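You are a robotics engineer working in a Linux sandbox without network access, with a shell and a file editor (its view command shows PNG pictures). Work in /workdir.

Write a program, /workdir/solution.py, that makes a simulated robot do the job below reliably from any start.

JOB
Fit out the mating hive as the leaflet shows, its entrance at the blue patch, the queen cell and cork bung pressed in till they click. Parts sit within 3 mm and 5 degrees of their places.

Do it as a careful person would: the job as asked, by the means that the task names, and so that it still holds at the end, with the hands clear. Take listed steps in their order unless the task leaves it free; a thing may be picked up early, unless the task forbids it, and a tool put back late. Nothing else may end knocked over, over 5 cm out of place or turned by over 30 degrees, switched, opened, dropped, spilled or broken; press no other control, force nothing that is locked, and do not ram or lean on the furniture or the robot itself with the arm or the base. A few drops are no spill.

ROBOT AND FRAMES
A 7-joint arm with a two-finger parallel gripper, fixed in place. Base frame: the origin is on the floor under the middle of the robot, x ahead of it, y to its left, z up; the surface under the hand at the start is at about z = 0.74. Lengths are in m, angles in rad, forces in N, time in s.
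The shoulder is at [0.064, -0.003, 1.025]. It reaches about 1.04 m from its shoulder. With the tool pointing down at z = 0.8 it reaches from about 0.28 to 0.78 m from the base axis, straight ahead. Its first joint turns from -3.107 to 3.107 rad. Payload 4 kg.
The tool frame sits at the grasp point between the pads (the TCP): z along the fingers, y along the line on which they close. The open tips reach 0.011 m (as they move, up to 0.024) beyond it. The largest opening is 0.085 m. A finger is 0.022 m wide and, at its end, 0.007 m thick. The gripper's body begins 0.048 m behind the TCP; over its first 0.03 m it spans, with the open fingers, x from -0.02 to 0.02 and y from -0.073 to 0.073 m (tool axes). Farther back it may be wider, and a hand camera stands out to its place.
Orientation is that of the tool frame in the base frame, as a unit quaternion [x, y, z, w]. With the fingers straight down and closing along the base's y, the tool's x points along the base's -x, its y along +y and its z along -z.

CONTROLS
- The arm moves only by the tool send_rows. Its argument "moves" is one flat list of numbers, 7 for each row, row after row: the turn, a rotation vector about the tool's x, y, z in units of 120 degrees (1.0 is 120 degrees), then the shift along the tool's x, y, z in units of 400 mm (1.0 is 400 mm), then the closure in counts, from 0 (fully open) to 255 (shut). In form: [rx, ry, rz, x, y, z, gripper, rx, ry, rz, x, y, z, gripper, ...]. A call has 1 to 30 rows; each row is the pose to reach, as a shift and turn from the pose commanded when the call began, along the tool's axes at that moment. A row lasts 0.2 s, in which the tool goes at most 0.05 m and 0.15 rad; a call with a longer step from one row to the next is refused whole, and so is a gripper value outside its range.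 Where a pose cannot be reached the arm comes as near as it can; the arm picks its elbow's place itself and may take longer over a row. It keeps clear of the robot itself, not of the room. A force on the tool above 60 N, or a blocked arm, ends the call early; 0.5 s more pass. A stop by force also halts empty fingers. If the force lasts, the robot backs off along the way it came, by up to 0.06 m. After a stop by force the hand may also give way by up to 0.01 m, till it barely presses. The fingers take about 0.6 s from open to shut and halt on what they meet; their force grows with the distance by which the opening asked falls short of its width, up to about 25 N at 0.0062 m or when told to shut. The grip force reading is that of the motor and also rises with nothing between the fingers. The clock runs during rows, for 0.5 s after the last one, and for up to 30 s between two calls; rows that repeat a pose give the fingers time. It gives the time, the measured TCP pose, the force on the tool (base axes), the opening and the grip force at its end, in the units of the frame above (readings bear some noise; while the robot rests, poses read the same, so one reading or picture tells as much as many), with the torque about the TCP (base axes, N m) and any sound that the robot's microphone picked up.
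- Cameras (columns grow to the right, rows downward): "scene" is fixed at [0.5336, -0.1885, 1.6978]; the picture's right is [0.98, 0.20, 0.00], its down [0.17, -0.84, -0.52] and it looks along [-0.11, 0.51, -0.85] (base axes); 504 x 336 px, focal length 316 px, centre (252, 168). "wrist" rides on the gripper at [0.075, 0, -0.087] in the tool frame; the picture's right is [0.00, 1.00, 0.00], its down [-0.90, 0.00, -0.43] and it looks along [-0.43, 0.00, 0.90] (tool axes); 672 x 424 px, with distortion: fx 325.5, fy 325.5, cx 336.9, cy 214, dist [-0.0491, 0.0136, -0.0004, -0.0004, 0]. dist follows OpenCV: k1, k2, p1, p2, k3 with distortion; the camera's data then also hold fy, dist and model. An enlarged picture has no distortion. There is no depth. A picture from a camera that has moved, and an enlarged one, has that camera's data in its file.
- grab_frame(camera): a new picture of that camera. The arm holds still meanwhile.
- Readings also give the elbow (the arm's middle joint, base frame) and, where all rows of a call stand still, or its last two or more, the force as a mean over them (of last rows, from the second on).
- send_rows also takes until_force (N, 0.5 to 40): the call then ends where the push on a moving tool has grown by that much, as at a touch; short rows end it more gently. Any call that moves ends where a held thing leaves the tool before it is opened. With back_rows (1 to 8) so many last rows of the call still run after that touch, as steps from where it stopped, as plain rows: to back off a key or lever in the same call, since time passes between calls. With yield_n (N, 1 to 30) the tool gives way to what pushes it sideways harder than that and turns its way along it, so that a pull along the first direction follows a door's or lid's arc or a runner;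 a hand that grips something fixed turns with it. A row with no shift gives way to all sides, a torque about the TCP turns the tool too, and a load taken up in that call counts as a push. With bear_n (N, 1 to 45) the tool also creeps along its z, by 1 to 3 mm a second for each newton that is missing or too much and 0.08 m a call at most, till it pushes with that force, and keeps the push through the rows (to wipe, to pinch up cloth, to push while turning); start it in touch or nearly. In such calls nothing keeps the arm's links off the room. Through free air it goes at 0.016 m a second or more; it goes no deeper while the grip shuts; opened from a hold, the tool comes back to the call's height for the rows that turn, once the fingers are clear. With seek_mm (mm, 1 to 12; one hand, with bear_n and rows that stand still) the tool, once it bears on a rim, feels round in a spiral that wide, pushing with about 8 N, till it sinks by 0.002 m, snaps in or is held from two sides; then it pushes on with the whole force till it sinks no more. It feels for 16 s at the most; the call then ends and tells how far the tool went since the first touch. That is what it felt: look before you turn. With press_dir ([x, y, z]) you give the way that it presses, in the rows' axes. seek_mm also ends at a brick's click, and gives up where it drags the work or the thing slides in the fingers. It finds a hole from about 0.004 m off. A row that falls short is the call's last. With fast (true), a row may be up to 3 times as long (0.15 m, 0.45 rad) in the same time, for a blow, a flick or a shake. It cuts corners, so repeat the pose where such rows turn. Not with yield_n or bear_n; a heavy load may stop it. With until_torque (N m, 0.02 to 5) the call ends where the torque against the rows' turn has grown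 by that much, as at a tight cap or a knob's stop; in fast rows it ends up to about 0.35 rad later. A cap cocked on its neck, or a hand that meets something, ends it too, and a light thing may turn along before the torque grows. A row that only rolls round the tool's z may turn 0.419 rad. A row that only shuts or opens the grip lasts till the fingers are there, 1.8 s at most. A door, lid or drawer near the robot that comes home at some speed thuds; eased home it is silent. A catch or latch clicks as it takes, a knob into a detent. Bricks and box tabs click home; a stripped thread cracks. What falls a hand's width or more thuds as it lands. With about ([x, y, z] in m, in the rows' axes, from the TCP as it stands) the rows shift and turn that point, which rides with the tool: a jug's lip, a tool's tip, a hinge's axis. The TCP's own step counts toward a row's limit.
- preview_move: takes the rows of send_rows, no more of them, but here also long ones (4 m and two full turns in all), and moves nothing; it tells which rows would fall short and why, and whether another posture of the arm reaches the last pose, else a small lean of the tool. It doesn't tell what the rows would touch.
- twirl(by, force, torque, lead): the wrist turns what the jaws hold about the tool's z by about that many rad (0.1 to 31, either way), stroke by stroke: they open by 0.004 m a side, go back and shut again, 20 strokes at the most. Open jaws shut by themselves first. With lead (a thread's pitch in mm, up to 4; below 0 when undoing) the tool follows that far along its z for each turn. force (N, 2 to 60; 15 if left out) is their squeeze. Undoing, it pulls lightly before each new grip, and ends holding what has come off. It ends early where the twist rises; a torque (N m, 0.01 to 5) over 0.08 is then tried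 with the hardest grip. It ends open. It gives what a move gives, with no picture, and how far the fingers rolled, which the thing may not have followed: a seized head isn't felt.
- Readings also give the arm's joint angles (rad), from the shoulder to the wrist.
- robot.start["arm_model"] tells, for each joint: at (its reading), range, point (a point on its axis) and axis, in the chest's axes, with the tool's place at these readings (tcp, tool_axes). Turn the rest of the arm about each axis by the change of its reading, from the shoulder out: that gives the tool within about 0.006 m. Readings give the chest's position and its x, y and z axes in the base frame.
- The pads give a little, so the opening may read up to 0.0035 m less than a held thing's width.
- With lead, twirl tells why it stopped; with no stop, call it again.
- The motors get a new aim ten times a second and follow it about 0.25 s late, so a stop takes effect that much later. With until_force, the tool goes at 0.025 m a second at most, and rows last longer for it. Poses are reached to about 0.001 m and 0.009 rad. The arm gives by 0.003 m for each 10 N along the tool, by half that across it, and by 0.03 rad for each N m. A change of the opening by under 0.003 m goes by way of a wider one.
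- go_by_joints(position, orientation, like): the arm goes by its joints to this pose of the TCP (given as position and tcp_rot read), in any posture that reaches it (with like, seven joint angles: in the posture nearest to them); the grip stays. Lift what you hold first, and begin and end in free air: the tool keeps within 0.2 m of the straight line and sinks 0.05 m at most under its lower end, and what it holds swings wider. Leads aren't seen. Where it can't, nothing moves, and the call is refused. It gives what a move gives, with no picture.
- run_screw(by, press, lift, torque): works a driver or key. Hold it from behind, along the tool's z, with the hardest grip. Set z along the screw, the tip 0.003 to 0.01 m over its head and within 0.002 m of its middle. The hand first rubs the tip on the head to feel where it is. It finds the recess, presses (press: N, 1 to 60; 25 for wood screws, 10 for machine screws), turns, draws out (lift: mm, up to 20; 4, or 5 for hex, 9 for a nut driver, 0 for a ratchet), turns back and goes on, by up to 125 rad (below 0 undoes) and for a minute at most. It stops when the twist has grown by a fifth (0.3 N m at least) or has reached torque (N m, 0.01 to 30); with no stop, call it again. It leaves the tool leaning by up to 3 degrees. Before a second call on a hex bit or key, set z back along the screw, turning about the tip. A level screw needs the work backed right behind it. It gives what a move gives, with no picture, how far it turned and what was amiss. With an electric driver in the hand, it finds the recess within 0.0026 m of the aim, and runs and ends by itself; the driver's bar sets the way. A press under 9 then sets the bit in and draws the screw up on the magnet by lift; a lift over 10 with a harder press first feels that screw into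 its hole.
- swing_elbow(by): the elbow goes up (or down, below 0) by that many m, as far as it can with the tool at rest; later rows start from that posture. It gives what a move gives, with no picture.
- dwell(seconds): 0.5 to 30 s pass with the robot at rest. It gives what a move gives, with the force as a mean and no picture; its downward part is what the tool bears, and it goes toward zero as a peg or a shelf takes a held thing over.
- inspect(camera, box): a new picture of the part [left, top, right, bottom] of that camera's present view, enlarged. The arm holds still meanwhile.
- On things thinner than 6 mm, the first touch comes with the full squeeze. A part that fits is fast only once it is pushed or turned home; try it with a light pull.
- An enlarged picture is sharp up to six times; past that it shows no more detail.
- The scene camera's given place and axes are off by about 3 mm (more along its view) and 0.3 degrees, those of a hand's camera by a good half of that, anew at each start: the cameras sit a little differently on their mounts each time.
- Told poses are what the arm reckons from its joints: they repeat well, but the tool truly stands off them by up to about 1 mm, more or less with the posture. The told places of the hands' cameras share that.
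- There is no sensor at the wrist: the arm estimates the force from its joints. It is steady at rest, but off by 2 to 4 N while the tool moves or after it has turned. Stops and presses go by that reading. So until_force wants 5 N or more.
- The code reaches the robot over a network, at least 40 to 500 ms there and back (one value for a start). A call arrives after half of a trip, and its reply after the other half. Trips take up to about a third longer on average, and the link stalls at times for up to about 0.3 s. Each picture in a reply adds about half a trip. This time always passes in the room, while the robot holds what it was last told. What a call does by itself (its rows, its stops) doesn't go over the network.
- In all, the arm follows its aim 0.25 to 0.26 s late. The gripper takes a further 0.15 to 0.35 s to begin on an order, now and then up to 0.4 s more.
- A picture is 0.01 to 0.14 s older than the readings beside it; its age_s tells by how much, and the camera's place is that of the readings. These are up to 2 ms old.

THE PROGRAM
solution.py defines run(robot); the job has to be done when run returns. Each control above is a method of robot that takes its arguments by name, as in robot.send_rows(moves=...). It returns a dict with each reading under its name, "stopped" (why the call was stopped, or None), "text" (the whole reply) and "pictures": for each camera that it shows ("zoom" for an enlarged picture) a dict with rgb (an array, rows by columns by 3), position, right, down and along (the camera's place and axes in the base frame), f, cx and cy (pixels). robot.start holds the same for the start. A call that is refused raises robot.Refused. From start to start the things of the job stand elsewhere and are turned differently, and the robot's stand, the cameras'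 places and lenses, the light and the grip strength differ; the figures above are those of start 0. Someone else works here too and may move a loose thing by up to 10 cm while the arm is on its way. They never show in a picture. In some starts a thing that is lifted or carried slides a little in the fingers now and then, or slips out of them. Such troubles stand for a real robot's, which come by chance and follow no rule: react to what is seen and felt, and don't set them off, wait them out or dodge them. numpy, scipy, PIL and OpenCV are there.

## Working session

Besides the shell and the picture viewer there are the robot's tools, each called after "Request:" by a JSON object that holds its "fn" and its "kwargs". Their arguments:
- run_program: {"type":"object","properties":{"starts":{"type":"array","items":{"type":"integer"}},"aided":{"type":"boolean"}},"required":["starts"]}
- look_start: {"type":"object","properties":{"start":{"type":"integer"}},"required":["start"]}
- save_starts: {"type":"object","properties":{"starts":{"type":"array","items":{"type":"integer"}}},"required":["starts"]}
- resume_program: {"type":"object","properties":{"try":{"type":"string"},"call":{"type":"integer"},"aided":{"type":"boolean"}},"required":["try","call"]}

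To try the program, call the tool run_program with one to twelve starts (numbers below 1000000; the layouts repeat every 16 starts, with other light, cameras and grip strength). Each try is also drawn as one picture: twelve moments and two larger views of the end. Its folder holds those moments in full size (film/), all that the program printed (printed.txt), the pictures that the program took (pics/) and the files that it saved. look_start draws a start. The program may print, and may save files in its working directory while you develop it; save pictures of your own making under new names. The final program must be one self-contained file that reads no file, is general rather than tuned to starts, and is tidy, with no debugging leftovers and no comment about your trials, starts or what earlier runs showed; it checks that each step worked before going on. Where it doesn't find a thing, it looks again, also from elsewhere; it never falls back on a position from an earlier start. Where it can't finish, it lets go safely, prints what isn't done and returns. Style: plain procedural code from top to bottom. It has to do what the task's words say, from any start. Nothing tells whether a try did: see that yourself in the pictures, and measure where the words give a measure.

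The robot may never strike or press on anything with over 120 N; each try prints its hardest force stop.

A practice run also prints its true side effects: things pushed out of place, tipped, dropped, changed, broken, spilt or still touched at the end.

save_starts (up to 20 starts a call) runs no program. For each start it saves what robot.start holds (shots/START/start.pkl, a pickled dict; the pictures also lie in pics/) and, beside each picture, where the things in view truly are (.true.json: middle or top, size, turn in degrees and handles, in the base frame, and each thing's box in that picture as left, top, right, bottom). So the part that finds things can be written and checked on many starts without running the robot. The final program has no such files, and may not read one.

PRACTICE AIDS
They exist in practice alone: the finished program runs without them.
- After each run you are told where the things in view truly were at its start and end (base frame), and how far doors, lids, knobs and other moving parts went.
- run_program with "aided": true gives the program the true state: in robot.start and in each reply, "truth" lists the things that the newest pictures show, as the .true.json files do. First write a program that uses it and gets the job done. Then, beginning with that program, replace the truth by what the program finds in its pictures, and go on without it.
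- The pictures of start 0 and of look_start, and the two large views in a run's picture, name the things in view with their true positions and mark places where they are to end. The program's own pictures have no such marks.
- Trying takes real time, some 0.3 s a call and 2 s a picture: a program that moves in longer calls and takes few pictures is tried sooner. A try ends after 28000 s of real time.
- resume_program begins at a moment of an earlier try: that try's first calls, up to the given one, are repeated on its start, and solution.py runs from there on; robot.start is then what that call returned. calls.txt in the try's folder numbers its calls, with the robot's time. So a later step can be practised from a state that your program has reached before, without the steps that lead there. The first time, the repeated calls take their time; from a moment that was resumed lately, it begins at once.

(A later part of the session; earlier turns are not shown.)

```bash
cd /workdir; cat dev/p1.py dev/p2.py
```

```text
"""Fit out the mating hive as its leaflet shows.

Every part has a small model (solids and edges).  The models are searched for
and fitted in the hand camera's pictures: on the table before a part is picked
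up, in the fingers before it is put in, and in the hive afterwards.

Lengths are in mm and angles in degrees.  A pose is a 4 x 4 matrix.  A part's
own frame lies in the middle of its foot.  The hive's frame lies on the floor
board under the middle of the body, x toward the feeder, -y toward the entrance.
"""
import cv2
import numpy as np
from scipy.ndimage import gaussian_filter1d
from scipy.optimize import least_squares
from scipy.spatial import ConvexHull, KDTree
from scipy.spatial.transform import Rotation

# What is known about the robot and the things while the program runs.
state = {}


# ---------------------------------------------------------------- poses

def shift(x=0.0, y=0.0, z=0.0):
    pose = np.eye(4)
    pose[:3, 3] = x, y, z
    return pose


def turn(x=0.0, y=0.0, z=0.0):
    pose = np.eye(4)
    pose[:3, :3] = cv2.Rodrigues(np.radians([x, y, z]).astype(float))[0]
    return pose


def inverse(pose):
    return np.linalg.inv(pose)


def apply(pose, points):
    return np.asarray(points, float) @ pose[:3, :3].T + pose[:3, 3]


def rotation_of(pose):
    return Rotation.from_matrix(pose[:3, :3]).as_rotvec(degrees=True)


def length(vectors):
    return np.linalg.norm(vectors, axis=-1)


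def unit(vectors):
    return np.asarray(vectors, float) / (length(vectors)[..., None] + 1e-12)


def heading(vector):
    return float(np.degrees(np.arctan2(vector[1], vector[0])))


def angle_between(a, b):
    return float(np.degrees(np.arccos(np.clip(unit(a) @ unit(b), -1, 1))))


def wrap(angle):
    return (angle + 180.0) % 360.0 - 180.0


def sin(angle):
    return np.sin(np.radians(angle))


def cos(angle):
    return np.cos(np.radians(angle))


def blend(a, b, share):
    pose = a @ turn(*(rotation_of(inverse(a) @ b) * share))
    pose[:3, 3] += (b[:3, 3] - a[:3, 3]) * share
    return pose


UP = np.array([0.0, 0.0, 1.0])
DOWN = turn(x=180)
TABLE = 740.0
FLOOR_HEIGHT = 30.0
SHEET = shift(0, -26.8, 134) @ turn(x=62)  # the printed face in the leaflet's frame


# ---------------------------------------------------------------- shapes

def rectangle(x0, x1, y0, y1, z):
    return np.array([(x0, y0, z), (x1, y0, z), (x1, y1, z), (x0, y1, z)], float)


def centred(half_x, half_y, z, x=0.0, y=0.0):
    return rectangle(x - half_x, x + half_x, y - half_y, y + half_y, z)


def circle(radius, z, x=0.0, count=32):
    angles = np.linspace(0, 360, count, endpoint=False)
    return np.stack([x + radius * cos(angles), radius * sin(angles), np.full(count, z)], 1)


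def outline(*rings):
    return [(a, b) for ring in rings for a, b in zip(ring, np.roll(ring, -1, 0))]


def rim_of(half_x, half_y, z):
    """Ten points on each side of a rectangle."""
    return np.concatenate([np.linspace(a, b, 12)[1:-1] for a, b in outline(centred(half_x, half_y, z))])


def cage(low, high):
    return outline(low, high) + list(zip(low, high))


def solid(*rings):
    """A convex solid: its corners and the planes of its faces."""
    corners = np.concatenate(rings)
    planes = np.unique(ConvexHull(corners).equations.round(5), axis=0)
    return {"corners": corners, "planes": planes}


def depth_in(piece, points):
    """How deep the points lie in a solid; below 0 outside it."""
    return -(points @ piece["planes"][:, :3].T + piece["planes"][:, 3]).max(1)


def box(x0, x1, y0, y1, z0, z1):
    return solid(rectangle(x0, x1, y0, y1, z0), rectangle(x0, x1, y0, y1, z1))


def drum(radius, z0, z1, at=(0, 0, 0)):
    return solid(circle(radius, z0, count=16) + at, circle(radius, z1, count=16) + at)


def dotted(edges, spacing):
    """Points along edges, with the edges' directions."""
    points, ways = [np.zeros((0, 3))], [np.zeros((0, 3))]
    for a, b in np.array(edges, float).reshape(-1, 2, 3):
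        count = max(1, int(length(b - a) / spacing))
        points.append(a + (b - a) * (np.arange(count)[:, None] + 0.5) / count)
        ways.append(np.tile(unit(b - a), (count, 1)))
    return np.concatenate(points), np.concatenate(ways)


def model(solids, edges=(), spacing=2.5, barrels=(), details=(), plain=False):
    """Barrels (radius, z0, z1) are round sides, whose outline depends on the eye.  Details show only from near.
    A plain thing has one colour all over, so the edges within its silhouette are faint."""
    corners = np.concatenate([piece["corners"] for piece in solids])
    low, high = corners.min(0), corners.max(0)
    filling = np.random.default_rng(0).uniform(low, high, (1500, 3))
    inside = np.any([depth_in(piece, filling) > 0 for piece in solids], 0)
    return {"solids": solids, "dots": dotted(edges, spacing), "near dots": dotted([*edges, *details], spacing),
            "spacing": spacing, "barrels": barrels, "plain": plain, "corners": corners, "low": low, "high": high,
            "middle": (low + high) / 2, "size": length(high - low), "filling": filling[inside][:200],
            "dense filling": filling[inside]}


def floor_model():
    cleats = [box(x - 4, x + 4, -40, 40, 0, 10) for x in (-135, 135)]
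    cleats += [box(x - 18, x + 18, y - 4, y + 4, 0, 10) for x in (-102, 102) for y in (-73, 73)]
    edges = outline(rectangle(-141, 141, -113, 79, 0), rectangle(-75, 5, -111, -86, 0), centred(51.1, 36.1, 0, x=-35))
    board = [box(-141, 141, -113, 79, -30, -6), box(-141, -86, -113, 79, -9, 0), box(16, 141, -113, 79, -9, 0),
             box(-141, 141, -113, -36, -9, 0), box(-141, 141, 36, 79, -9, 0)]
    return model(board + cleats, edges)


def grille_model():
    slots = [centred(1.87, 4.2, 4.4, x=5.92 * (i - 7.5), y=10.1 * (j - 2.5)) for i in range(16) for j in range(6)]
    return model([box(-50, 50, -35, 35, 0, 4), box(-20, 20, -4, 4, 3, 17)],
                 outline(centred(50, 35, 4)) + outline(centred(18, 4, 16))[::2], details=outline(*slots[::5]))


def body_model():
    solids = [box(-130, -119, -68, 68, 0, 100), box(119, 130, -68, 68, 0, 100)]
    edges = cage(centred(130, 68, 0), centred(130, 68, 100)) + outline(centred(119, 62, 100))
    spacers = [(x - 6.8, x + 6.8) for x in (-82.5, -49.5, -16.5, 16.5)] + [(-119, -108.7), (42.7, 54.5), (61, 119)]
    for side in (-1, 1):
        solids += [box(-130, 130, 62 * side, 68 * side, 0, 100), box(-130, 130, 56 * side, 68 * side, 0, 88)]
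        edges += [((-119, 56 * side, z), (119, 56 * side, z)) for z in (0, 88)]
        for x0, x1 in spacers:
            solids.append(box(x0, x1, 56 * side, 63 * side, 87, 97))
            edges += outline(rectangle(x0, x1, 56 * side, 62 * side, 96.5))[0:2]
            edges += [((x0, 56 * side, 96.5), (x0, 62 * side, 96.5))]
            edges += [((x, 56 * side, 88), (x, 56 * side, 96.5)) for x in (x0, x1)]
        for x0 in (51, 60.5):
            solids.append(box(x0, x0 + 4, 51 * side, 57 * side, 0, 86))
            edges += [((x, 51 * side, 0), (x, 51 * side, 83)) for x in (x0, x0 + 4)]
        solids.append(box(-35 + 22.7 * side, -35 + 28 * side, -78, -67, 0, 25))
        solids.append(box(-35 + 17 * side, -35 + 28 * side, -78, -75, 0, 25))
        edges += outline(rectangle(-35 + 17 * side, -35 + 28 * side, -78, -75, 25))
        edges += [((119 * side, -56, 0), (119 * side, 56, 0))]
    return model(solids, edges, spacing=2.8)


def slab_model(half_x, half_y, height, bevel, spacing, notch=()):
    """An upright block with bevels round its top and its foot."""
    foot, top = centred(half_x - bevel, half_y - bevel, 0), centred(half_x - bevel, half_y - bevel, height)
    low, high = centred(half_x, half_y, bevel), centred(half_x, half_y, height - bevel)
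    cuts = [((x0, y, z0), (x1, y, z1)) for y in (-half_y, half_y) for (x0, z0), (x1, z1) in zip(notch, notch[1:])]
    return model([solid(foot, low, high, top)], cage(low, high) + cuts, spacing, details=outline(top, foot), plain=not notch)


def tub_model():
    solids = [box(-25, 25, -53, 53, 0, 3)]
    for side in (-1, 1):
        solids += [box(22 * side, 25 * side, -53, 53, 0, 92), box(-25, 25, 50 * side, 53 * side, 0, 92)]
    return model(solids, cage(centred(25, 53, 0), centred(25, 53, 92)) + cage(centred(22, 50, 3), centred(22, 50, 92)))


def frame_model():
    edges = cage(centred(9, 61, 70.6), centred(9, 61, 79.4)) + cage(centred(6, 50, 0), centred(6, 50, 70))
    edges += [((x, y, 6), (x, y, 70)) for x in (-6, 6) for y in (-42, 42)] + [((x, -42, 6), (x, 42, 6)) for x in (-6, 6)]
    return model([box(-9, 9, -61, 61, 70.4, 79.6), box(-6, 6, -50, 50, 0, 80)], edges, spacing=2.0, plain=True)


def crown_model():
    edges = outline(centred(135, 73, 12), centred(10, 30, 26, x=10), circle(7.35, 12, x=-49.5), circle(13.2, 12, x=91))
    return model([box(-135, 135, -73, 73, 0, 12), box(0, 20, -30, 30, 10, 26)], edges)


def roof_model():
    edges = cage(centred(143, 81, 0), centred(143, 81, 42)) + outline(centred(60, 10, 42), centred(60, 10, 58))
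    return model([box(-143, 143, -81, 81, 0, 42), box(-60, 60, -10, 10, 40, 58)], edges)


def bung_model():
    return model([drum(17, 6, 19), drum(16, 8, 20), drum(12.5, 0, 8)],
                 outline(circle(17, 19), circle(17, 6), circle(11.5, 0)),
                 spacing=1.5, barrels=[(17, 6, 19)], details=outline(circle(16, 20)))


def cell_model():
    edges = outline(circle(12, 37), circle(12, 24), circle(7, 18, count=16),
                    circle(5, 16, count=16), circle(3, 0, count=12))
    return model([drum(12, 24, 37), drum(11, 26, 38), drum(7, 18, 28), drum(5, 5, 20), drum(3, 0, 7)], edges,
                 spacing=1.1, barrels=[(12, 24, 37), (7, 18, 24), (5, 5, 16)], details=outline(circle(11, 38)))


def leaflet_model():
    return model([solid(centred(210, 96.5, 0), apply(SHEET, centred(210, 148.5, 0)))],
                 outline(apply(SHEET, centred(210, 148.5, 0))), spacing=8)


def block_model():
    """The block that is meant to hold the queen cell."""
    return model([box(-16, 16, -16, 16, 0, 25.5)], outline(centred(16, 16, 27), centred(7.5, 7.5, 27)), spacing=2.0)


def pads_model():
    """The pads of the wide open fingers, in the tool's frame."""
    edges = []
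    for side in (-1, 1):
        edges += [((x, y * side, -26), (x, y * side, 6)) for x, y in ((11, 44.19), (11, 49.31), (-11, 42.64))]
        edges += [((-x, 42.64 * side, z), (x, 42.64 * side, z)) for x, z in ((6, 11), (10, -26.5))]
        edges += [((11, 44.5 * side, -26.5), (11, 49 * side, -26.5))]
    return model([box(-11, 11, 42.64 * side, 49.31 * side, -26.5, 11) for side in (-1, 1)], edges, spacing=1.0)


MODELS = {"floor": floor_model(), "grille": grille_model(), "body": body_model(),
          "gate": slab_model(22, 3, 52, 1, 1.0, ((-5, 0), (-5, 6), (5, 6), (5, 0))),
          "excluder": slab_model(2, 54.5, 96, 0.7, 2.0),
          "tub": tub_model(), "fondant": slab_model(18, 45, 80, 2.7, 2.0), "frame": frame_model(),
          "crown": crown_model(), "bung": bung_model(), "cell": cell_model(), "roof": roof_model(),
          "leaflet": leaflet_model(), "block": block_model(), "pads": pads_model(),
          "rack": model([box(-25, 25, -68, 68, -8, 0), box(-11, 11, -58, 58, -2, 20)]),
          "gatehead": model([box(-22, 22, -3, 3, 19, 52)], cage(centred(22, 3, 20), centred(22, 3, 51.3))[4:], 1.0),
          "stand": model([box(-27, 27, -8, 8, -5, 19)]),
          "robot": model([drum(62, 0, 400), box(-200, 130, -160, 160, -50, 10), drum(25, 0, 1000, (-120, 150, 0))])}


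# How the frames and the excluder stand in their rack.
RACK = {**{f"frame {k + 1}": shift(40 * k - 80) for k in range(5)}, "excluder": shift(124.7) @ turn(y=3)}
MODELS["combs"] = model([solid(apply(pose, piece["corners"])) for name, pose in RACK.items()
                         for piece in MODELS[name.split()[0]]["solids"]],
                        outline(*(centred(9, 61, 80, x=40 * k - 80) for k in range(5)), centred(2, 54.5, 96, x=129.7)))

# Ranges of hue, saturation and brightness.
COLOURS = {"floor": ((12, 37), (0.3, 0.82), (0.2, 2)), "grille": ((0, 360), (0, 0.4), (0, 0.42)),
           "body": ((29, 56), (0.42, 1), (0.15, 2)), "gate": ((200, 240), (0.28, 1), (0.15, 2)),
           "excluder": ((10, 35), (0.42, 1), (0.15, 2)), "tub": ((0, 360), (0, 0.29), (0.29, 2)),
           "fondant": ((-50, 36), (0, 0.47), (0.42, 2)), "frame": ((26, 54), (0.16, 0.9), (0.2, 2)),
           "crown": ((26, 53), (0.17, 0.66), (0.25, 2)), "bung": ((24, 43), (0.3, 0.73), (0.22, 2)),
           "cell": ((75, 155), (0.3, 1), (0.08, 2)), "roof": ((72, 158), (0.18, 0.6), (0.15, 2)),
           "combs": ((20, 54), (0.17, 0.9), (0.2, 2)), "block": ((12, 34), (0.4, 1), (0.08, 2))}
COLOURS["gatehead"] = COLOURS["gate"]
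FLOOR_RGB = np.array([152, 101, 65])


def kind_of(name):
    return name.split()[0]


def model_of(name):
    return MODELS[kind_of(name)]


def corners_of(name, pose):
    return apply(pose, model_of(name)["corners"])


def middle_of(name, pose):
    return apply(pose, model_of(name)["middle"])


def resting(name, attitude, height):
    """The pose in which a thing with that attitude rests at a height, with its middle over the origin."""
    x, y, _ = middle_of(name, attitude)
    return shift(-x, -y, height - corners_of(name, attitude)[:, 2].min()) @ attitude


def tip_reach(opening):
    """How far the finger tips stand beyond the TCP."""
    return -32.6 + np.sqrt(57.15 ** 2 - (opening / 2 - 4.9) ** 2)


def hand_model(opening):
    """The gripper with camera and wrist in the tool's frame; 'skin' are points on it."""
    opening = int(round(opening))
    hands = state.setdefault("hands", {})
    if opening not in hands:
        pad, tip = opening / 2, tip_reach(opening)
        swing = 33 - np.degrees(np.arcsin((pad - 5.2) / 57.3))
        knuckle, knuckle_z = 30.6 + 31.8 * cos(swing), -83.5 + 31.8 * sin(swing)
        pieces = [(circle(30, -62, count=12) * (0.7, 1.3, 1), circle(40, -85, count=12), 12),
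                  (centred(20, 20, -48), centred(20, 38, -70), 10),
                  (circle(40, -85, count=12), circle(48, -150, count=12), 20),
                  (circle(48, -150, count=12), circle(55, -350, count=12), 30),
                  (rectangle(58, 94, -22, 22, -78), rectangle(58, 106, -22, 22, -120), 12),
                  (rectangle(40, 76, -47, 47, -125), rectangle(40, 76, -47, 47, -170), 20),
                  (rectangle(-60, -35, -25, 25, -87), rectangle(-60, -35, -25, 25, -135), 14)]
        for side in (-1, 1):
            for half, (a0, a1, za), (b0, b1, zb), spacing in (
                    (11, (pad, pad + 7, tip), (pad, pad + 7, tip - 38), 3),
                    (7, (pad + 6, pad + 11.5, tip - 6), (pad + 6, pad + 14, tip - 11), 3),
                    (7, (pad + 6, pad + 14, tip - 11), (pad + 6, pad + 15, tip - 38), 5),
                    (14, (pad + 2, pad + 16, tip - 36), (pad + 2, pad + 33, tip - 56), 7),
                    (19.5, (pad + 2, pad + 14, tip - 39), (7, 19, -77), 7),
                    (14, (pad + 18, pad + 32, tip - 50), (knuckle - 7, knuckle + 6.5, knuckle_z + 2), 7),
                    (14, (35, knuckle + 6.5, knuckle_z + 2), (35, knuckle + 5, knuckle_z - 7), 9)):
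                pieces.append((rectangle(-half, half, a0 * side, a1 * side, za),
                               rectangle(-half, half, b0 * side, b1 * side, zb), spacing))
        hands[opening] = model([solid(a, b) for a, b, _ in pieces])
        hands[opening]["fingers"] = model(hands[opening]["solids"][7:])
        hands[opening]["skin"] = np.concatenate(
            [hands[opening]["corners"]] + [dotted(cage(a, b), spacing)[0] for a, b, spacing in pieces])
    return hands[opening]


def skin_of(name):
    """Points on the box round a part."""
    (x0, y0, z0), (x1, y1, z1) = model_of(name)["low"], model_of(name)["high"]
    low, high = rectangle(x0, x1, y0, y1, z0), rectangle(x0, x1, y0, y1, z1)
    ribs = [((x, y0, z0), (x, y1, z0)) for x in np.arange(x0, x1, 25)]
    return np.concatenate([low, high, dotted(cage(low, high) + ribs, 10)[0]])


def clearance(points, skip=(), enough=25.0):
    """The least distance from the points to the known things, up to enough."""
    least = enough
    for name, pose in state["places"].items():
        if name in skip:
            continue
        shape = model_of(name)
        local = apply(inverse(pose), points)
        local = local[((local > shape["low"] - least) & (local < shape["high"] + least)).all(1)]
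        for piece in shape["solids"] if len(local) else ():
            least = min(least, -depth_in(piece, local).max())
    return least


def depth_in_things(points, skip=()):
    """How deep each point lies in the table or in a known thing of a kind not skipped; below 0 outside them all."""
    return np.max([TABLE - points[:, 2]] + [depth_in(piece, apply(inverse(pose), points))
                                            for name, pose in state["places"].items() if kind_of(name) not in skip
                                            for piece in model_of(name)["solids"]], 0)


def hidden(eye, points, screens):
    """Which points lie behind one of the screens, given as (model, pose, growth)."""
    behind = np.zeros(len(points), bool)
    for shape, pose, growth in screens:
        back = inverse(pose)
        local, origin = apply(back, points), apply(back, eye)
        ways = origin - local + 1e-9
        near, far = (shape["low"] - 2 - local) / ways, (shape["high"] + 2 - local) / ways
        chosen = np.flatnonzero(np.maximum(np.minimum(near, far).max(1), 0) < np.maximum(near, far).min(1))
        for piece in shape["solids"] if len(chosen) else ():
            normals, offsets = piece["planes"][:, :3], piece["planes"][:, 3] - growth
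            rate = ways[chosen] @ normals.T + 1e-12
            crossing = -(local[chosen] @ normals.T + offsets) / rate
            enters = np.where(rate < 0, crossing, 0).max(1).clip(0)
            leaves = np.where(rate > 0, crossing, 1).min(1).clip(None, 1)
            behind[chosen[enters < leaves]] = True
    return behind


# ---------------------------------------------------------------- pictures

MOUNT = shift(75, 0, -87) @ turn(y=-25.5) @ turn(z=90)


def view_of(picture):
    """A picture without distortion, with the pose that its camera is told to have."""
    rgb, focal = np.ascontiguousarray(picture["rgb"]), picture["f"]
    centre = np.array([picture["cx"], picture["cy"]]) - 0.5
    if picture.get("dist") is not None:
        lens = np.array([[focal, 0, centre[0]], [0, focal, centre[1]], [0, 0, 1]])
        rgb = cv2.undistort(rgb, lens, np.array(picture["dist"], float))
    told = shift(*(np.array(picture["position"]) * 1000))
    told[:3, :3] = Rotation.from_matrix(np.array([picture["right"], picture["down"], picture["along"]]).T).as_matrix()
    smooth = cv2.GaussianBlur(rgb.astype(np.float32), (0, 0), 0.8)
    return {"rgb": smooth, "focal": focal, "centre": centre, "size": np.array(rgb.shape[1::-1]),
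            "camera": told, "screens": []}


def project(view, points):
    local = apply(inverse(view["camera"]), points)
    depth = np.maximum(local[..., 2], 1.0)
    return local[..., :2] / depth[..., None] * view["focal"] + view["centre"], depth


def in_frame(view, pixels, border=4):
    return ((pixels > border) & (pixels < view["size"] - 1 - border)).all(-1)


def sample(image, pixels):
    pixels = pixels.astype(np.float32)
    return cv2.remap(image, pixels[..., 0], pixels[..., 1], cv2.INTER_LINEAR, borderMode=cv2.BORDER_REPLICATE)


def enlarged(camera, lens, points, margin):
    """A new picture of a camera, enlarged round the given points if there are any."""
    size, half, middle = lens["size"], lens["size"] / 2, lens["size"] / 2
    if points is not None:
        pixels, depth = project(lens, points)
        spare = (margin * lens["focal"] / depth)[:, None]
        low, high = (pixels - spare).min(0).clip(0, size), (pixels + spare).max(0).clip(0, size)
        half = size / 2 * np.clip(((high - low) / size).max(), 0.22, 1.0)
        middle = np.clip((low + high) / 2, half, size - half)
    corners = [int(round(value)) for value in (*(middle - half), *(middle + half))]
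    return view_of(state["robot"].inspect(camera=camera, box=corners)["pictures"]["zoom"])


def snap(points=None, margin=12.0):
    """A picture from the hand, once it is at rest."""
    order("dwell", seconds=0.5)
    view = enlarged("wrist", dict(state["lens"], camera=state["tool"] @ state["mount"]), points, margin)
    state["tool"][:3, :3] = (view["camera"] @ inverse(MOUNT))[:3, :3]
    view["tool"] = state["tool"]
    view["camera"] = view["tool"] @ state["mount"]
    view["screens"] = [(hand_model(state["opening"])["fingers"], view["tool"], 1.0)]
    return view


def screens_for(name):
    return [(model_of(other), pose, -0.4) for other, pose in state["places"].items() if other != name]


def visible_dots(name, pose, view, screens):
    """The points on a thing's edges that the view shows, the edges' directions, and how clearly they should show."""
    shape, eye = model_of(name), view["camera"][:3, 3]
    local_eye = apply(inverse(pose), eye)
    points, ways = shape["near dots" if view["focal"] > 2 * length(local_eye - shape["middle"]) else "dots"]
    for radius, z0, z1 in shape["barrels"]:
        if length(local_eye[:2]) > 2 * radius:
            spread = np.degrees(np.arccos(radius / length(local_eye[:2])))
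            sides = [[(radius * cos(a), radius * sin(a), z) for z in (z0, z1)]
                     for a in (heading(local_eye) - spread, heading(local_eye) + spread)]
            more = dotted(sides, shape["spacing"])
            points, ways = np.concatenate([points, more[0]]), np.concatenate([ways, more[1]])
    points, ways = apply(pose, points), ways @ pose[:3, :3].T
    keep = in_frame(view, project(view, points)[0]) & (length(np.cross(ways, unit(points - eye))) > 0.1)
    points, ways = points[keep], ways[keep]
    keep = ~hidden(eye, points, [(shape, pose, -0.4)] + view["screens"] + screens)
    points, ways, weights = points[keep], ways[keep], np.ones(keep.sum())
    if shape["plain"]:
        aside = 0.5 * unit(np.cross(ways, points - eye))
        beyond = eye + 4 * (np.r_[points + aside, points - aside] - eye)
        left, right = hidden(eye, beyond, [(shape, pose, 0.0)]).reshape(2, -1)
        weights[left & right] = 0.35
        ways[right] *= -1
    return points, ways, weights


def edge_profiles(name, view, points, ways, weights, pivot, spread, reach):
    """Look for edges across each model edge, and tell how the pose moves it."""
    pixels, depth = project(view, points)
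    step = project(view, points + 0.1 * ways)[0] - pixels
    along = unit(step)
    across = along[:, ::-1] * (1, -1)
    rays = (pixels - view["centre"]) / view["focal"]
    pull = np.c_[across, -(across * rays).sum(1)] * (view["focal"] / depth)[:, None] @ view["camera"][:3, :3].T
    twist = np.cross(points - pivot[:3, 3], pull) * np.pi / 180
    slopes = np.c_[pull @ pivot[:3, :3], twist @ pivot[:3, :3]] * spread
    half = int(np.clip(reach * np.percentile(length(slopes), 90) + 6, 6, 90))
    offsets = np.arange(-half - 2, half + 3, dtype=float)
    lines = pixels[:, None] + across[:, None] * offsets[None, :, None]
    strip = sum(sample(view["rgb"], lines + along[:, None] * k) for k in (-3, -1.5, 0, 1.5, 3)) / 5
    rise = length(strip[:, 2:] - strip[:, :-2])
    left, here, right = rise[:, :-2], rise[:, 1:-1], rise[:, 2:]
    faint = 2.0 + 0.02 * strip[:, 2:-2].mean(2) + 1.2 * np.median(rise)
    strength = here ** 2 / (here ** 2 + faint ** 2) * ((here > left) & (here >= right)) * in_frame(view, lines[:, 2:-2], 2)
    if model_of(name)["plain"]:
        strength *= 0.35 + 0.65 * coloured(name, sample(view["rgb"], lines[:, 2:-2] + 3 * across[:, None]))
    exact = offsets[2:-2] + (0.5 * (left - right) / np.minimum(left - 2 * here + right, -1e-6)).clip(-0.5, 0.5)
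    return {"slopes": slopes, "strength": strength, "exact": exact, "half": half,
            "scale": np.median(length(pull)), "share": weights * (length(step) * 10 / length(pull)).clip(0.3, 1)}


def balance(profiles):
    """Give more weight to the few edges that alone tell of some move, such as the ends of a thin part."""
    slopes = np.concatenate([found["slopes"] / found["scale"] for found in profiles])
    shares = np.concatenate([found["share"] for found in profiles])
    doubt = np.linalg.inv(slopes.T * shares @ slopes + 5 * np.eye(6))
    usual = np.average((slopes @ doubt * slopes).sum(1), weights=shares)
    for found in profiles:
        slopes = found["slopes"] / found["scale"]
        found["share"] *= ((slopes @ doubt * slopes).sum(1) / usual).clip(0.3, 12)


def pull_to_edges(profiles, moves, home, blurs, trust):
    """Let trial moves of a pose slide to the nearest edges; gives moves, scores and the best one's firmness."""
    for blur in blurs:
        tables = []
        for found in profiles:
            sigma = max(0.7, blur * found["scale"])
            weight = gaussian_filter1d(found["strength"], sigma, axis=1, mode="constant")
            target = gaussian_filter1d(found["strength"] * found["exact"], sigma, axis=1, mode="constant")
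            tables.append((sigma, weight * sigma * 2.507, target / (weight + 1e-9)))
        for _ in range(3):
            firmness = np.tile(np.eye(6), (len(moves), 1, 1))
            drift = np.tile(home, (len(moves), 1))
            matched = np.zeros(len(moves))
            for found, (sigma, weight, target) in zip(profiles, tables):
                slopes, rows = found["slopes"], np.arange(len(found["slopes"]))
                columns = np.rint(moves @ slopes.T + found["half"]).astype(int).clip(0, 2 * found["half"])
                near = weight[rows, columns]
                matched += near.clip(0, 1) @ found["share"]
                near = near / (near + 0.3) * found["share"] * trust / sigma ** 2
                firmness += (near @ (slopes[:, :, None] * slopes[:, None]).reshape(-1, 36)).reshape(-1, 6, 6)
                drift += (near * target[rows, columns]) @ slopes
            moves = np.linalg.solve(firmness, drift[..., None])[..., 0]
    best = np.argmax(matched * trust * 3 - 0.5 * ((moves - home) ** 2).sum(1))
    return moves[best], matched[best] / sum(found["share"].sum() for found in profiles), firmness[best]


def fit(name, pose, views, spread, pivot=None, screens=None):
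    """Fit a thing's edges to the views.

    spread is how far the pose may be off: along and about the axes of the pivot.
    Gives the pose, the share of its edges that were found, and its firmness.
    """
    spread = np.maximum(np.array(spread, float), 1e-3)
    shape = model_of(name)
    pivot = shift(*apply(pose, shape["middle"])) if pivot is None else pivot
    screens = screens_for(name) if screens is None else screens
    trust = shape["spacing"] / 20
    widest = max(spread[:3].max(), np.radians(spread[3:].max()) * shape["size"] / 2)
    starts = np.random.default_rng(0).normal(size=(80, 6)) * np.linspace(0, 1.6, 80)[:, None] ** 0.5
    total, support, firmness = np.zeros(6), 0.0, np.eye(6)
    for moves, reach, first_blur in ((starts, 3.0, 0.3 * widest), (0.15 * starts[::4], 0.6, 0.05 * widest),
                                     (starts[:1], 0.1, 0.0)):
        dots = [(view, *visible_dots(name, pose, view, screens)) for view in views]
        profiles = [edge_profiles(name, *seen, pivot, spread, reach) for seen in dots if len(seen[1]) > 5]
        if not profiles:
            return pose, 0.0, firmness
        if shape["plain"]:
            balance(profiles)
        blurs = [first_blur * 0.6 ** k for k in range(8) if first_blur * 0.6 ** k > 0.3] + [0.25]
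        move, support, firmness = pull_to_edges(profiles, moves, -total, blurs, trust)
        total = total + move
        moved = pivot @ shift(*(move * spread)[:3]) @ turn(*(move * spread)[3:])
        pose, pivot = moved @ inverse(pivot) @ pose, moved
    return pose, support, firmness / np.outer(spread, spread)


def solve_mount(views, hive):
    """The camera's true place on the hand and the hive's pose, from views of the pads and the floor board."""
    on_hand = [dict(view, camera=MOUNT, screens=[]) for view in views]
    pose, _, firmness = fit("pads", np.eye(4), on_hand, (2, 2, 3, 0.4, 0.4, 0.4), screens=[])
    sightings = [("pads", np.eye(4), inverse(MOUNT) @ pose, np.linalg.inv(firmness))]
    for view in views:
        pose, support, firmness = fit("floor", hive, [view], (5, 5, 5, 1, 1, 1))
        if support > 0.5:
            doubt = np.linalg.inv(firmness) + np.diag([0.25, 0.25, 0.3, 0.15, 0.15, 0.05]) ** 2
            sightings.append(("floor", view["tool"], inverse(view["camera"]) @ pose, doubt))

    def poses(values):
        return MOUNT @ shift(*values[:3]) @ turn(*values[3:6]), shift(*values[6:9]) @ turn(z=values[9])

    def misfit(values):
        mount, floor = poses(values)
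        errors = [values[:6] / (2, 2, 3, 0.15, 0.15, 0.15)]
        for name, tool, seen, doubt in sightings:
            middle = shift(*MODELS[name]["middle"])
            found, wanted = tool @ mount @ seen @ middle, floor @ middle if name == "floor" else middle
            error = np.r_[found[:3, 3] - wanted[:3, 3], rotation_of(found @ inverse(wanted))]
            errors.append(np.linalg.solve(np.linalg.cholesky(doubt), error))
        return np.concatenate(errors)

    first = np.r_[np.zeros(6), hive[:3, 3], heading(hive[:3, 0])]
    return poses(least_squares(misfit, first, loss="soft_l1", f_scale=2).x)
```

```bash
cd /workdir; cat dev/p3.py
```

```text
# ---------------------------------------------------------------- moving the arm

SHOULDER = np.array([60.0, 0.0, 1025.0])
UPPER_ARM, FOREARM, HAND = 421.0, 314.5, 309.5
MAST_BEARING = 102  # farther round, the forearm meets the mast on the robot's stand


def take_readings(reply):
    tool = shift(*(np.array(reply["position"]) * 1000))
    tool[:3, :3] = Rotation.from_quat(reply["tcp_rot"]).as_matrix()
    state.update(tool=tool, opening=reply["opening"] * 1000, joints=reply["joint angles"],
                 force=np.array(reply["wrist_force"]), reply=reply)
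    if any(line.startswith("heard") and ("snap" in line or "click" in line) for line in reply["text"].splitlines()):
        state["clicked"] = True


def order(control, **arguments):
    """Use one of the robot's controls.  Gives why it was refused or stopped early, or None."""
    try:
        take_readings(getattr(state["robot"], control)(**arguments))
    except state["robot"].Refused:
        return "refused"
    return state["reply"]["stopped"]


def posture(pose, reserve=7):
    """Joint angles for a pose with the elbow up, or None if it leaves the arm less than that reserve of bend."""
    wrist = pose[:3, 3] - HAND * pose[:3, 2] - SHOULDER
    span = length(wrist)
    if not 243 + reserve < span < 733 - reserve or length(wrist[:2]) < 150 or heading(wrist) > MAST_BEARING - reserve:
        return None
    rise = 90 - angle_between(wrist, UP)
    shoulder = 90 - rise - np.degrees(np.arccos((UPPER_ARM ** 2 + span ** 2 - FOREARM ** 2) / (2 * UPPER_ARM * span)))
    elbow = np.degrees(np.arccos((span ** 2 - UPPER_ARM ** 2 - FOREARM ** 2) / (2 * UPPER_ARM * FOREARM)))
    local = turn(y=-shoulder - elbow) @ turn(z=-heading(wrist)) @ pose
    twist, bend = -heading(local[:3, 2]), angle_between(local[:3, 2], UP)
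    if bend > 120 - reserve:
        return None
    if abs(twist) > 105:
        twist, bend = wrap(twist + 180), -bend
    roll = wrap(180 + twist - heading((turn(y=-bend) @ turn(z=twist) @ local)[:3, 0]))
    return np.array([heading(wrist), shoulder, 0, elbow, twist, bend, roll - twist])


def polar(pose):
    """A pose as bearing, radius, height, roll, and lean across and along the radius."""
    spoke = pose[:3, 3] - SHOULDER
    local = turn(z=-heading(spoke)) @ pose
    lean = unit(np.cross(-UP, local[:3, 2])) * angle_between(-UP, local[:3, 2])
    roll = heading((turn(*-lean) @ local)[:3, 0])
    return np.array([heading(spoke), length(spoke[:2]), pose[2, 3], roll, lean[0], lean[1]])


def from_polar(values):
    bearing, radius, height, roll, lean_x, lean_y = values
    return (shift(*SHOULDER[:2]) @ turn(z=bearing) @ shift(radius, 0, height)
            @ turn(lean_x, lean_y) @ turn(z=roll) @ DOWN)


def send(poses, **options):
    """Send the tool through the poses.  Gives why it stopped early, or None."""
    for first in range(0, len(poses), 30):
        batch, moves = poses[first:first + 30], []
        for pose in batch:
            step = inverse(state["aim"]) @ pose
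            moves += [*(rotation_of(step) / 120), *(step[:3, 3] / 400), state["closure"]]
        stopped = order("send_rows", moves=[float(value) for value in moves], **options)
        if stopped:
            line = [blend(a, b, share) for a, b in zip([state["aim"]] + batch, batch) for share in np.linspace(0, 1, 60)]
            nearest = min(line, key=lambda pose: pose_gap(pose, state["tool"]))
            state["aim"] = nearest if pose_gap(nearest, state["tool"]) < 3 else state["tool"]
            return stopped
        state["aim"] = batch[-1]
    return None


def pose_gap(a, b):
    """How far apart two poses are; a degree counts as 2 mm."""
    return float(np.hypot(length(a[:3, 3] - b[:3, 3]), 2 * length(rotation_of(inverse(a) @ b))))


def paced(path, stride):
    """Rows along a path that start and end gently."""
    cost = np.cumsum([0] + [max(length(a[:3, 3] - b[:3, 3]) / stride, length(rotation_of(inverse(a) @ b)) / 7.5, 1e-6)
                            for a, b in zip(path, path[1:])])
    count = 1
    while True:
        speeds = np.minimum(np.minimum(np.arange(count) + 1, count - np.arange(count)) / 3, 1)
        if speeds.sum() >= cost[-1]:
            break
        count += 1
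    marks = np.interp(np.cumsum(speeds) / speeds.sum() * cost[-1], cost, np.arange(len(path)))
    legs = np.minimum(marks.astype(int), len(path) - 2)
    return [blend(path[leg], path[leg + 1], mark - leg) for leg, mark in zip(legs, marks)]


def move(pose, stride=25.0, rest=0, **options):
    """Go straight to a pose."""
    return send(paced([state["aim"], pose], stride) + [pose] * rest, **options)


def feel(pose, force=7.0, stride=4.0):
    """Go slowly toward a pose till something pushes back."""
    count = int(np.ceil(pose_gap(state["aim"], pose) / stride + 1e-6))
    return send([blend(state["aim"], pose, (k + 1) / count) for k in range(count)], until_force=force)


def grip(opening):
    state["closure"] = float(np.clip(255 * (1 - opening / 85), 0, 255))
    send([state["aim"]] * 2)


def moving_skin():
    """Points on the hand and on what it holds, in the tool's frame."""
    skin = hand_model(max(state["opening"], 85 * (1 - state["closure"] / 255)))["skin"][::3]
    if state["held"]:
        name, in_hand = state["held"]
        skin = np.concatenate([skin, apply(in_hand, skin_of(name))])
    return skin


def free_air(points, margin):
    return points[:, 2].min() >= TABLE + min(margin, 15) and clearance(points, enough=margin) >= margin


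def passable(pose, skin, margin):
    """Whether the hand may pass through a pose; less is asked close to where it is now."""
    near = pose_gap(pose, state["aim"]) < 30
    return (near or posture(pose, 2) is not None) and free_air(apply(pose, skin), margin - 3 * near)


def route(goal):
    """A free way to the goal, as two paths: up and round the robot with the hand fairly upright, and down."""
    start, end, skin = polar(state["aim"]), polar(goal), moving_skin()
    roll = np.degrees(state["joints"][4] + state["joints"][6])
    start[3] = roll + wrap(start[3] - roll)
    if abs(start[3] + wrap(end[3] - start[3])) < 195:
        end[3] = start[3] + wrap(end[3] - start[3])
    detours = sorted((lift + cost, lift, radius) for lift in (0, 20, 45, 70, 100, 140, 190, 250)
                     for radius, cost in ((900, 0), (600, 10), (500, 75), (420, 150)))
    for margin in (15, 8, 3) if state["held"] else (30, 15, 8, 3):
        for _, lift, radius in detours:
            corners = np.array([start, start, start, end, end, end])
            corners[1:5, 2] = max(start[2], end[2]) + lift
            corners[2:4, 1] = corners[2:4, 1].clip(None, radius)
            if length((start - end)[[0, 4, 5]]) > 15:
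                corners[2:4, 4:] *= 16 / np.maximum(length(corners[2:4, 4:]), 16)[:, None]
            for k in (1, 4):
                while posture(from_polar(corners[k])) is None and corners[k, 2] > corners[0 if k == 1 else 5, 2]:
                    corners[k, 2] -= 10
            legs = []
            for a, b in zip(corners, corners[1:]):
                count = int((np.abs(b - a) / (2.5, 20, 20, 6, 5, 5)).max()) + 2
                legs.append([from_polar(values) for values in np.linspace(a, b, count)])
                if 1 < len(legs) < 5 and not all(passable(pose, skin, margin) for pose in legs[-1]):
                    break
            else:
                return [sum(legs[:4], []), legs[4]]
    return None


def go_by_joints(pose):
    """Let the arm find a fresh posture with the elbow up."""
    stopped = order("go_by_joints", position=(pose[:3, 3] / 1000).tolist(),
                    orientation=Rotation.from_matrix(pose[:3, :3]).as_quat().tolist(),
                    like=np.radians(posture(pose)).clip(-2.9, 2.9).tolist())
    state["aim"] = state["tool"] if stopped else pose
    return not stopped


def unwind():
    """Rise well above all things, and let the arm find a fresh posture there with the elbow up."""
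    bearing, _, _, roll, _, _ = polar(state["aim"])
    bearing, height = min(bearing, 75), 1180 if state["held"] else 1130
    send(paced(sum(route(from_polar((bearing, 430, height, roll, 0, 0))) or [[state["aim"]] * 2], []), 30.0))
    dbg('UNWIND', np.degrees(state["joints"]).round())
    state["aim"] = state["tool"]
    for radius, rise, lean in ((430, 0, 0), (480, 25, -10), (520, 50, -30), (540, 70, -45), (400, 10, 0)):
        if state["tool"][2, 3] < height - 50 or go_by_joints(from_polar((bearing, radius, height + rise, 0, 0, lean))):
            break


def travel(goal, opening=None):
    """Go to a pose through free air, and tell whether the tool got there."""
    if opening is not None:
        state["closure"] = 255 * (1 - opening / 85)
    stride = 30.0 if state["held"] else 45.0
    for attempt in range(4):
        joints = np.abs(np.degrees(state["joints"]))
        straight = pose_gap(shift(z=goal[2, 3] - state["aim"][2, 3]) @ state["aim"], goal) < 12
        if attempt == 2 or attempt < 2 and not straight and (joints[4] > 125 or joints[2] > 60):
            unwind()
            straight = False
        paths = [[state["aim"], goal]] if straight else route(goal)
        if paths is None:
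            return False
        for path in paths if pose_gap(paths[0][-1], goal) > 5 else [sum(paths, [])]:
            if send(paced(path, stride) + path[-1:] * 2):
                return False
            if pose_gap(state["tool"], path[-1]) > 8:
                break
        if abs(np.degrees(state["joints"][2])) > 25 and abs(np.degrees(state["joints"][6])) < 135:
            order("swing_elbow", by=0.4)
            dbg('  elbow', np.degrees(state["joints"]).round(), brief(inverse(goal) @ state["tool"]))
        if pose_gap(state["tool"], goal) < 2:
            return True
        state["aim"] = state["tool"]
    return False


def viewpoint(target, distance, direction=UP, aim=10.0):
    """A tool pose from which the camera sees the target from about the given direction."""
    inward = unit(np.r_[SHOULDER[:2] - target[:2], 0])
    roll_now, choices = polar(state["aim"])[3], []
    for slant in (0, 0.15, -0.15, 0.3, -0.3, 0.5, 0.8):
        ray = -unit(unit(direction) + slant * inward)
        lean = turn(*(unit(np.cross(-UP, ray)) * angle_between(-UP, ray)))
        for roll in range(-120, 121, 15):
            camera = shift(*(target - distance * ray)) @ lean @ turn(z=heading(-inward) + roll - 90) @ DOWN @ turn(x=-aim)
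            pose = camera @ inverse(state["mount"])
            if posture(pose) is not None:
                choices.append((200 * abs(slant) + 0.1 * abs(roll - roll_now) + angle_between(pose[:3, 2], -UP), pose))
    for _, pose in sorted(choices, key=lambda choice: choice[0]):
        if clearance(apply(pose, hand_model(85)["skin"][::3])) > 20:
            return pose
    return None
```

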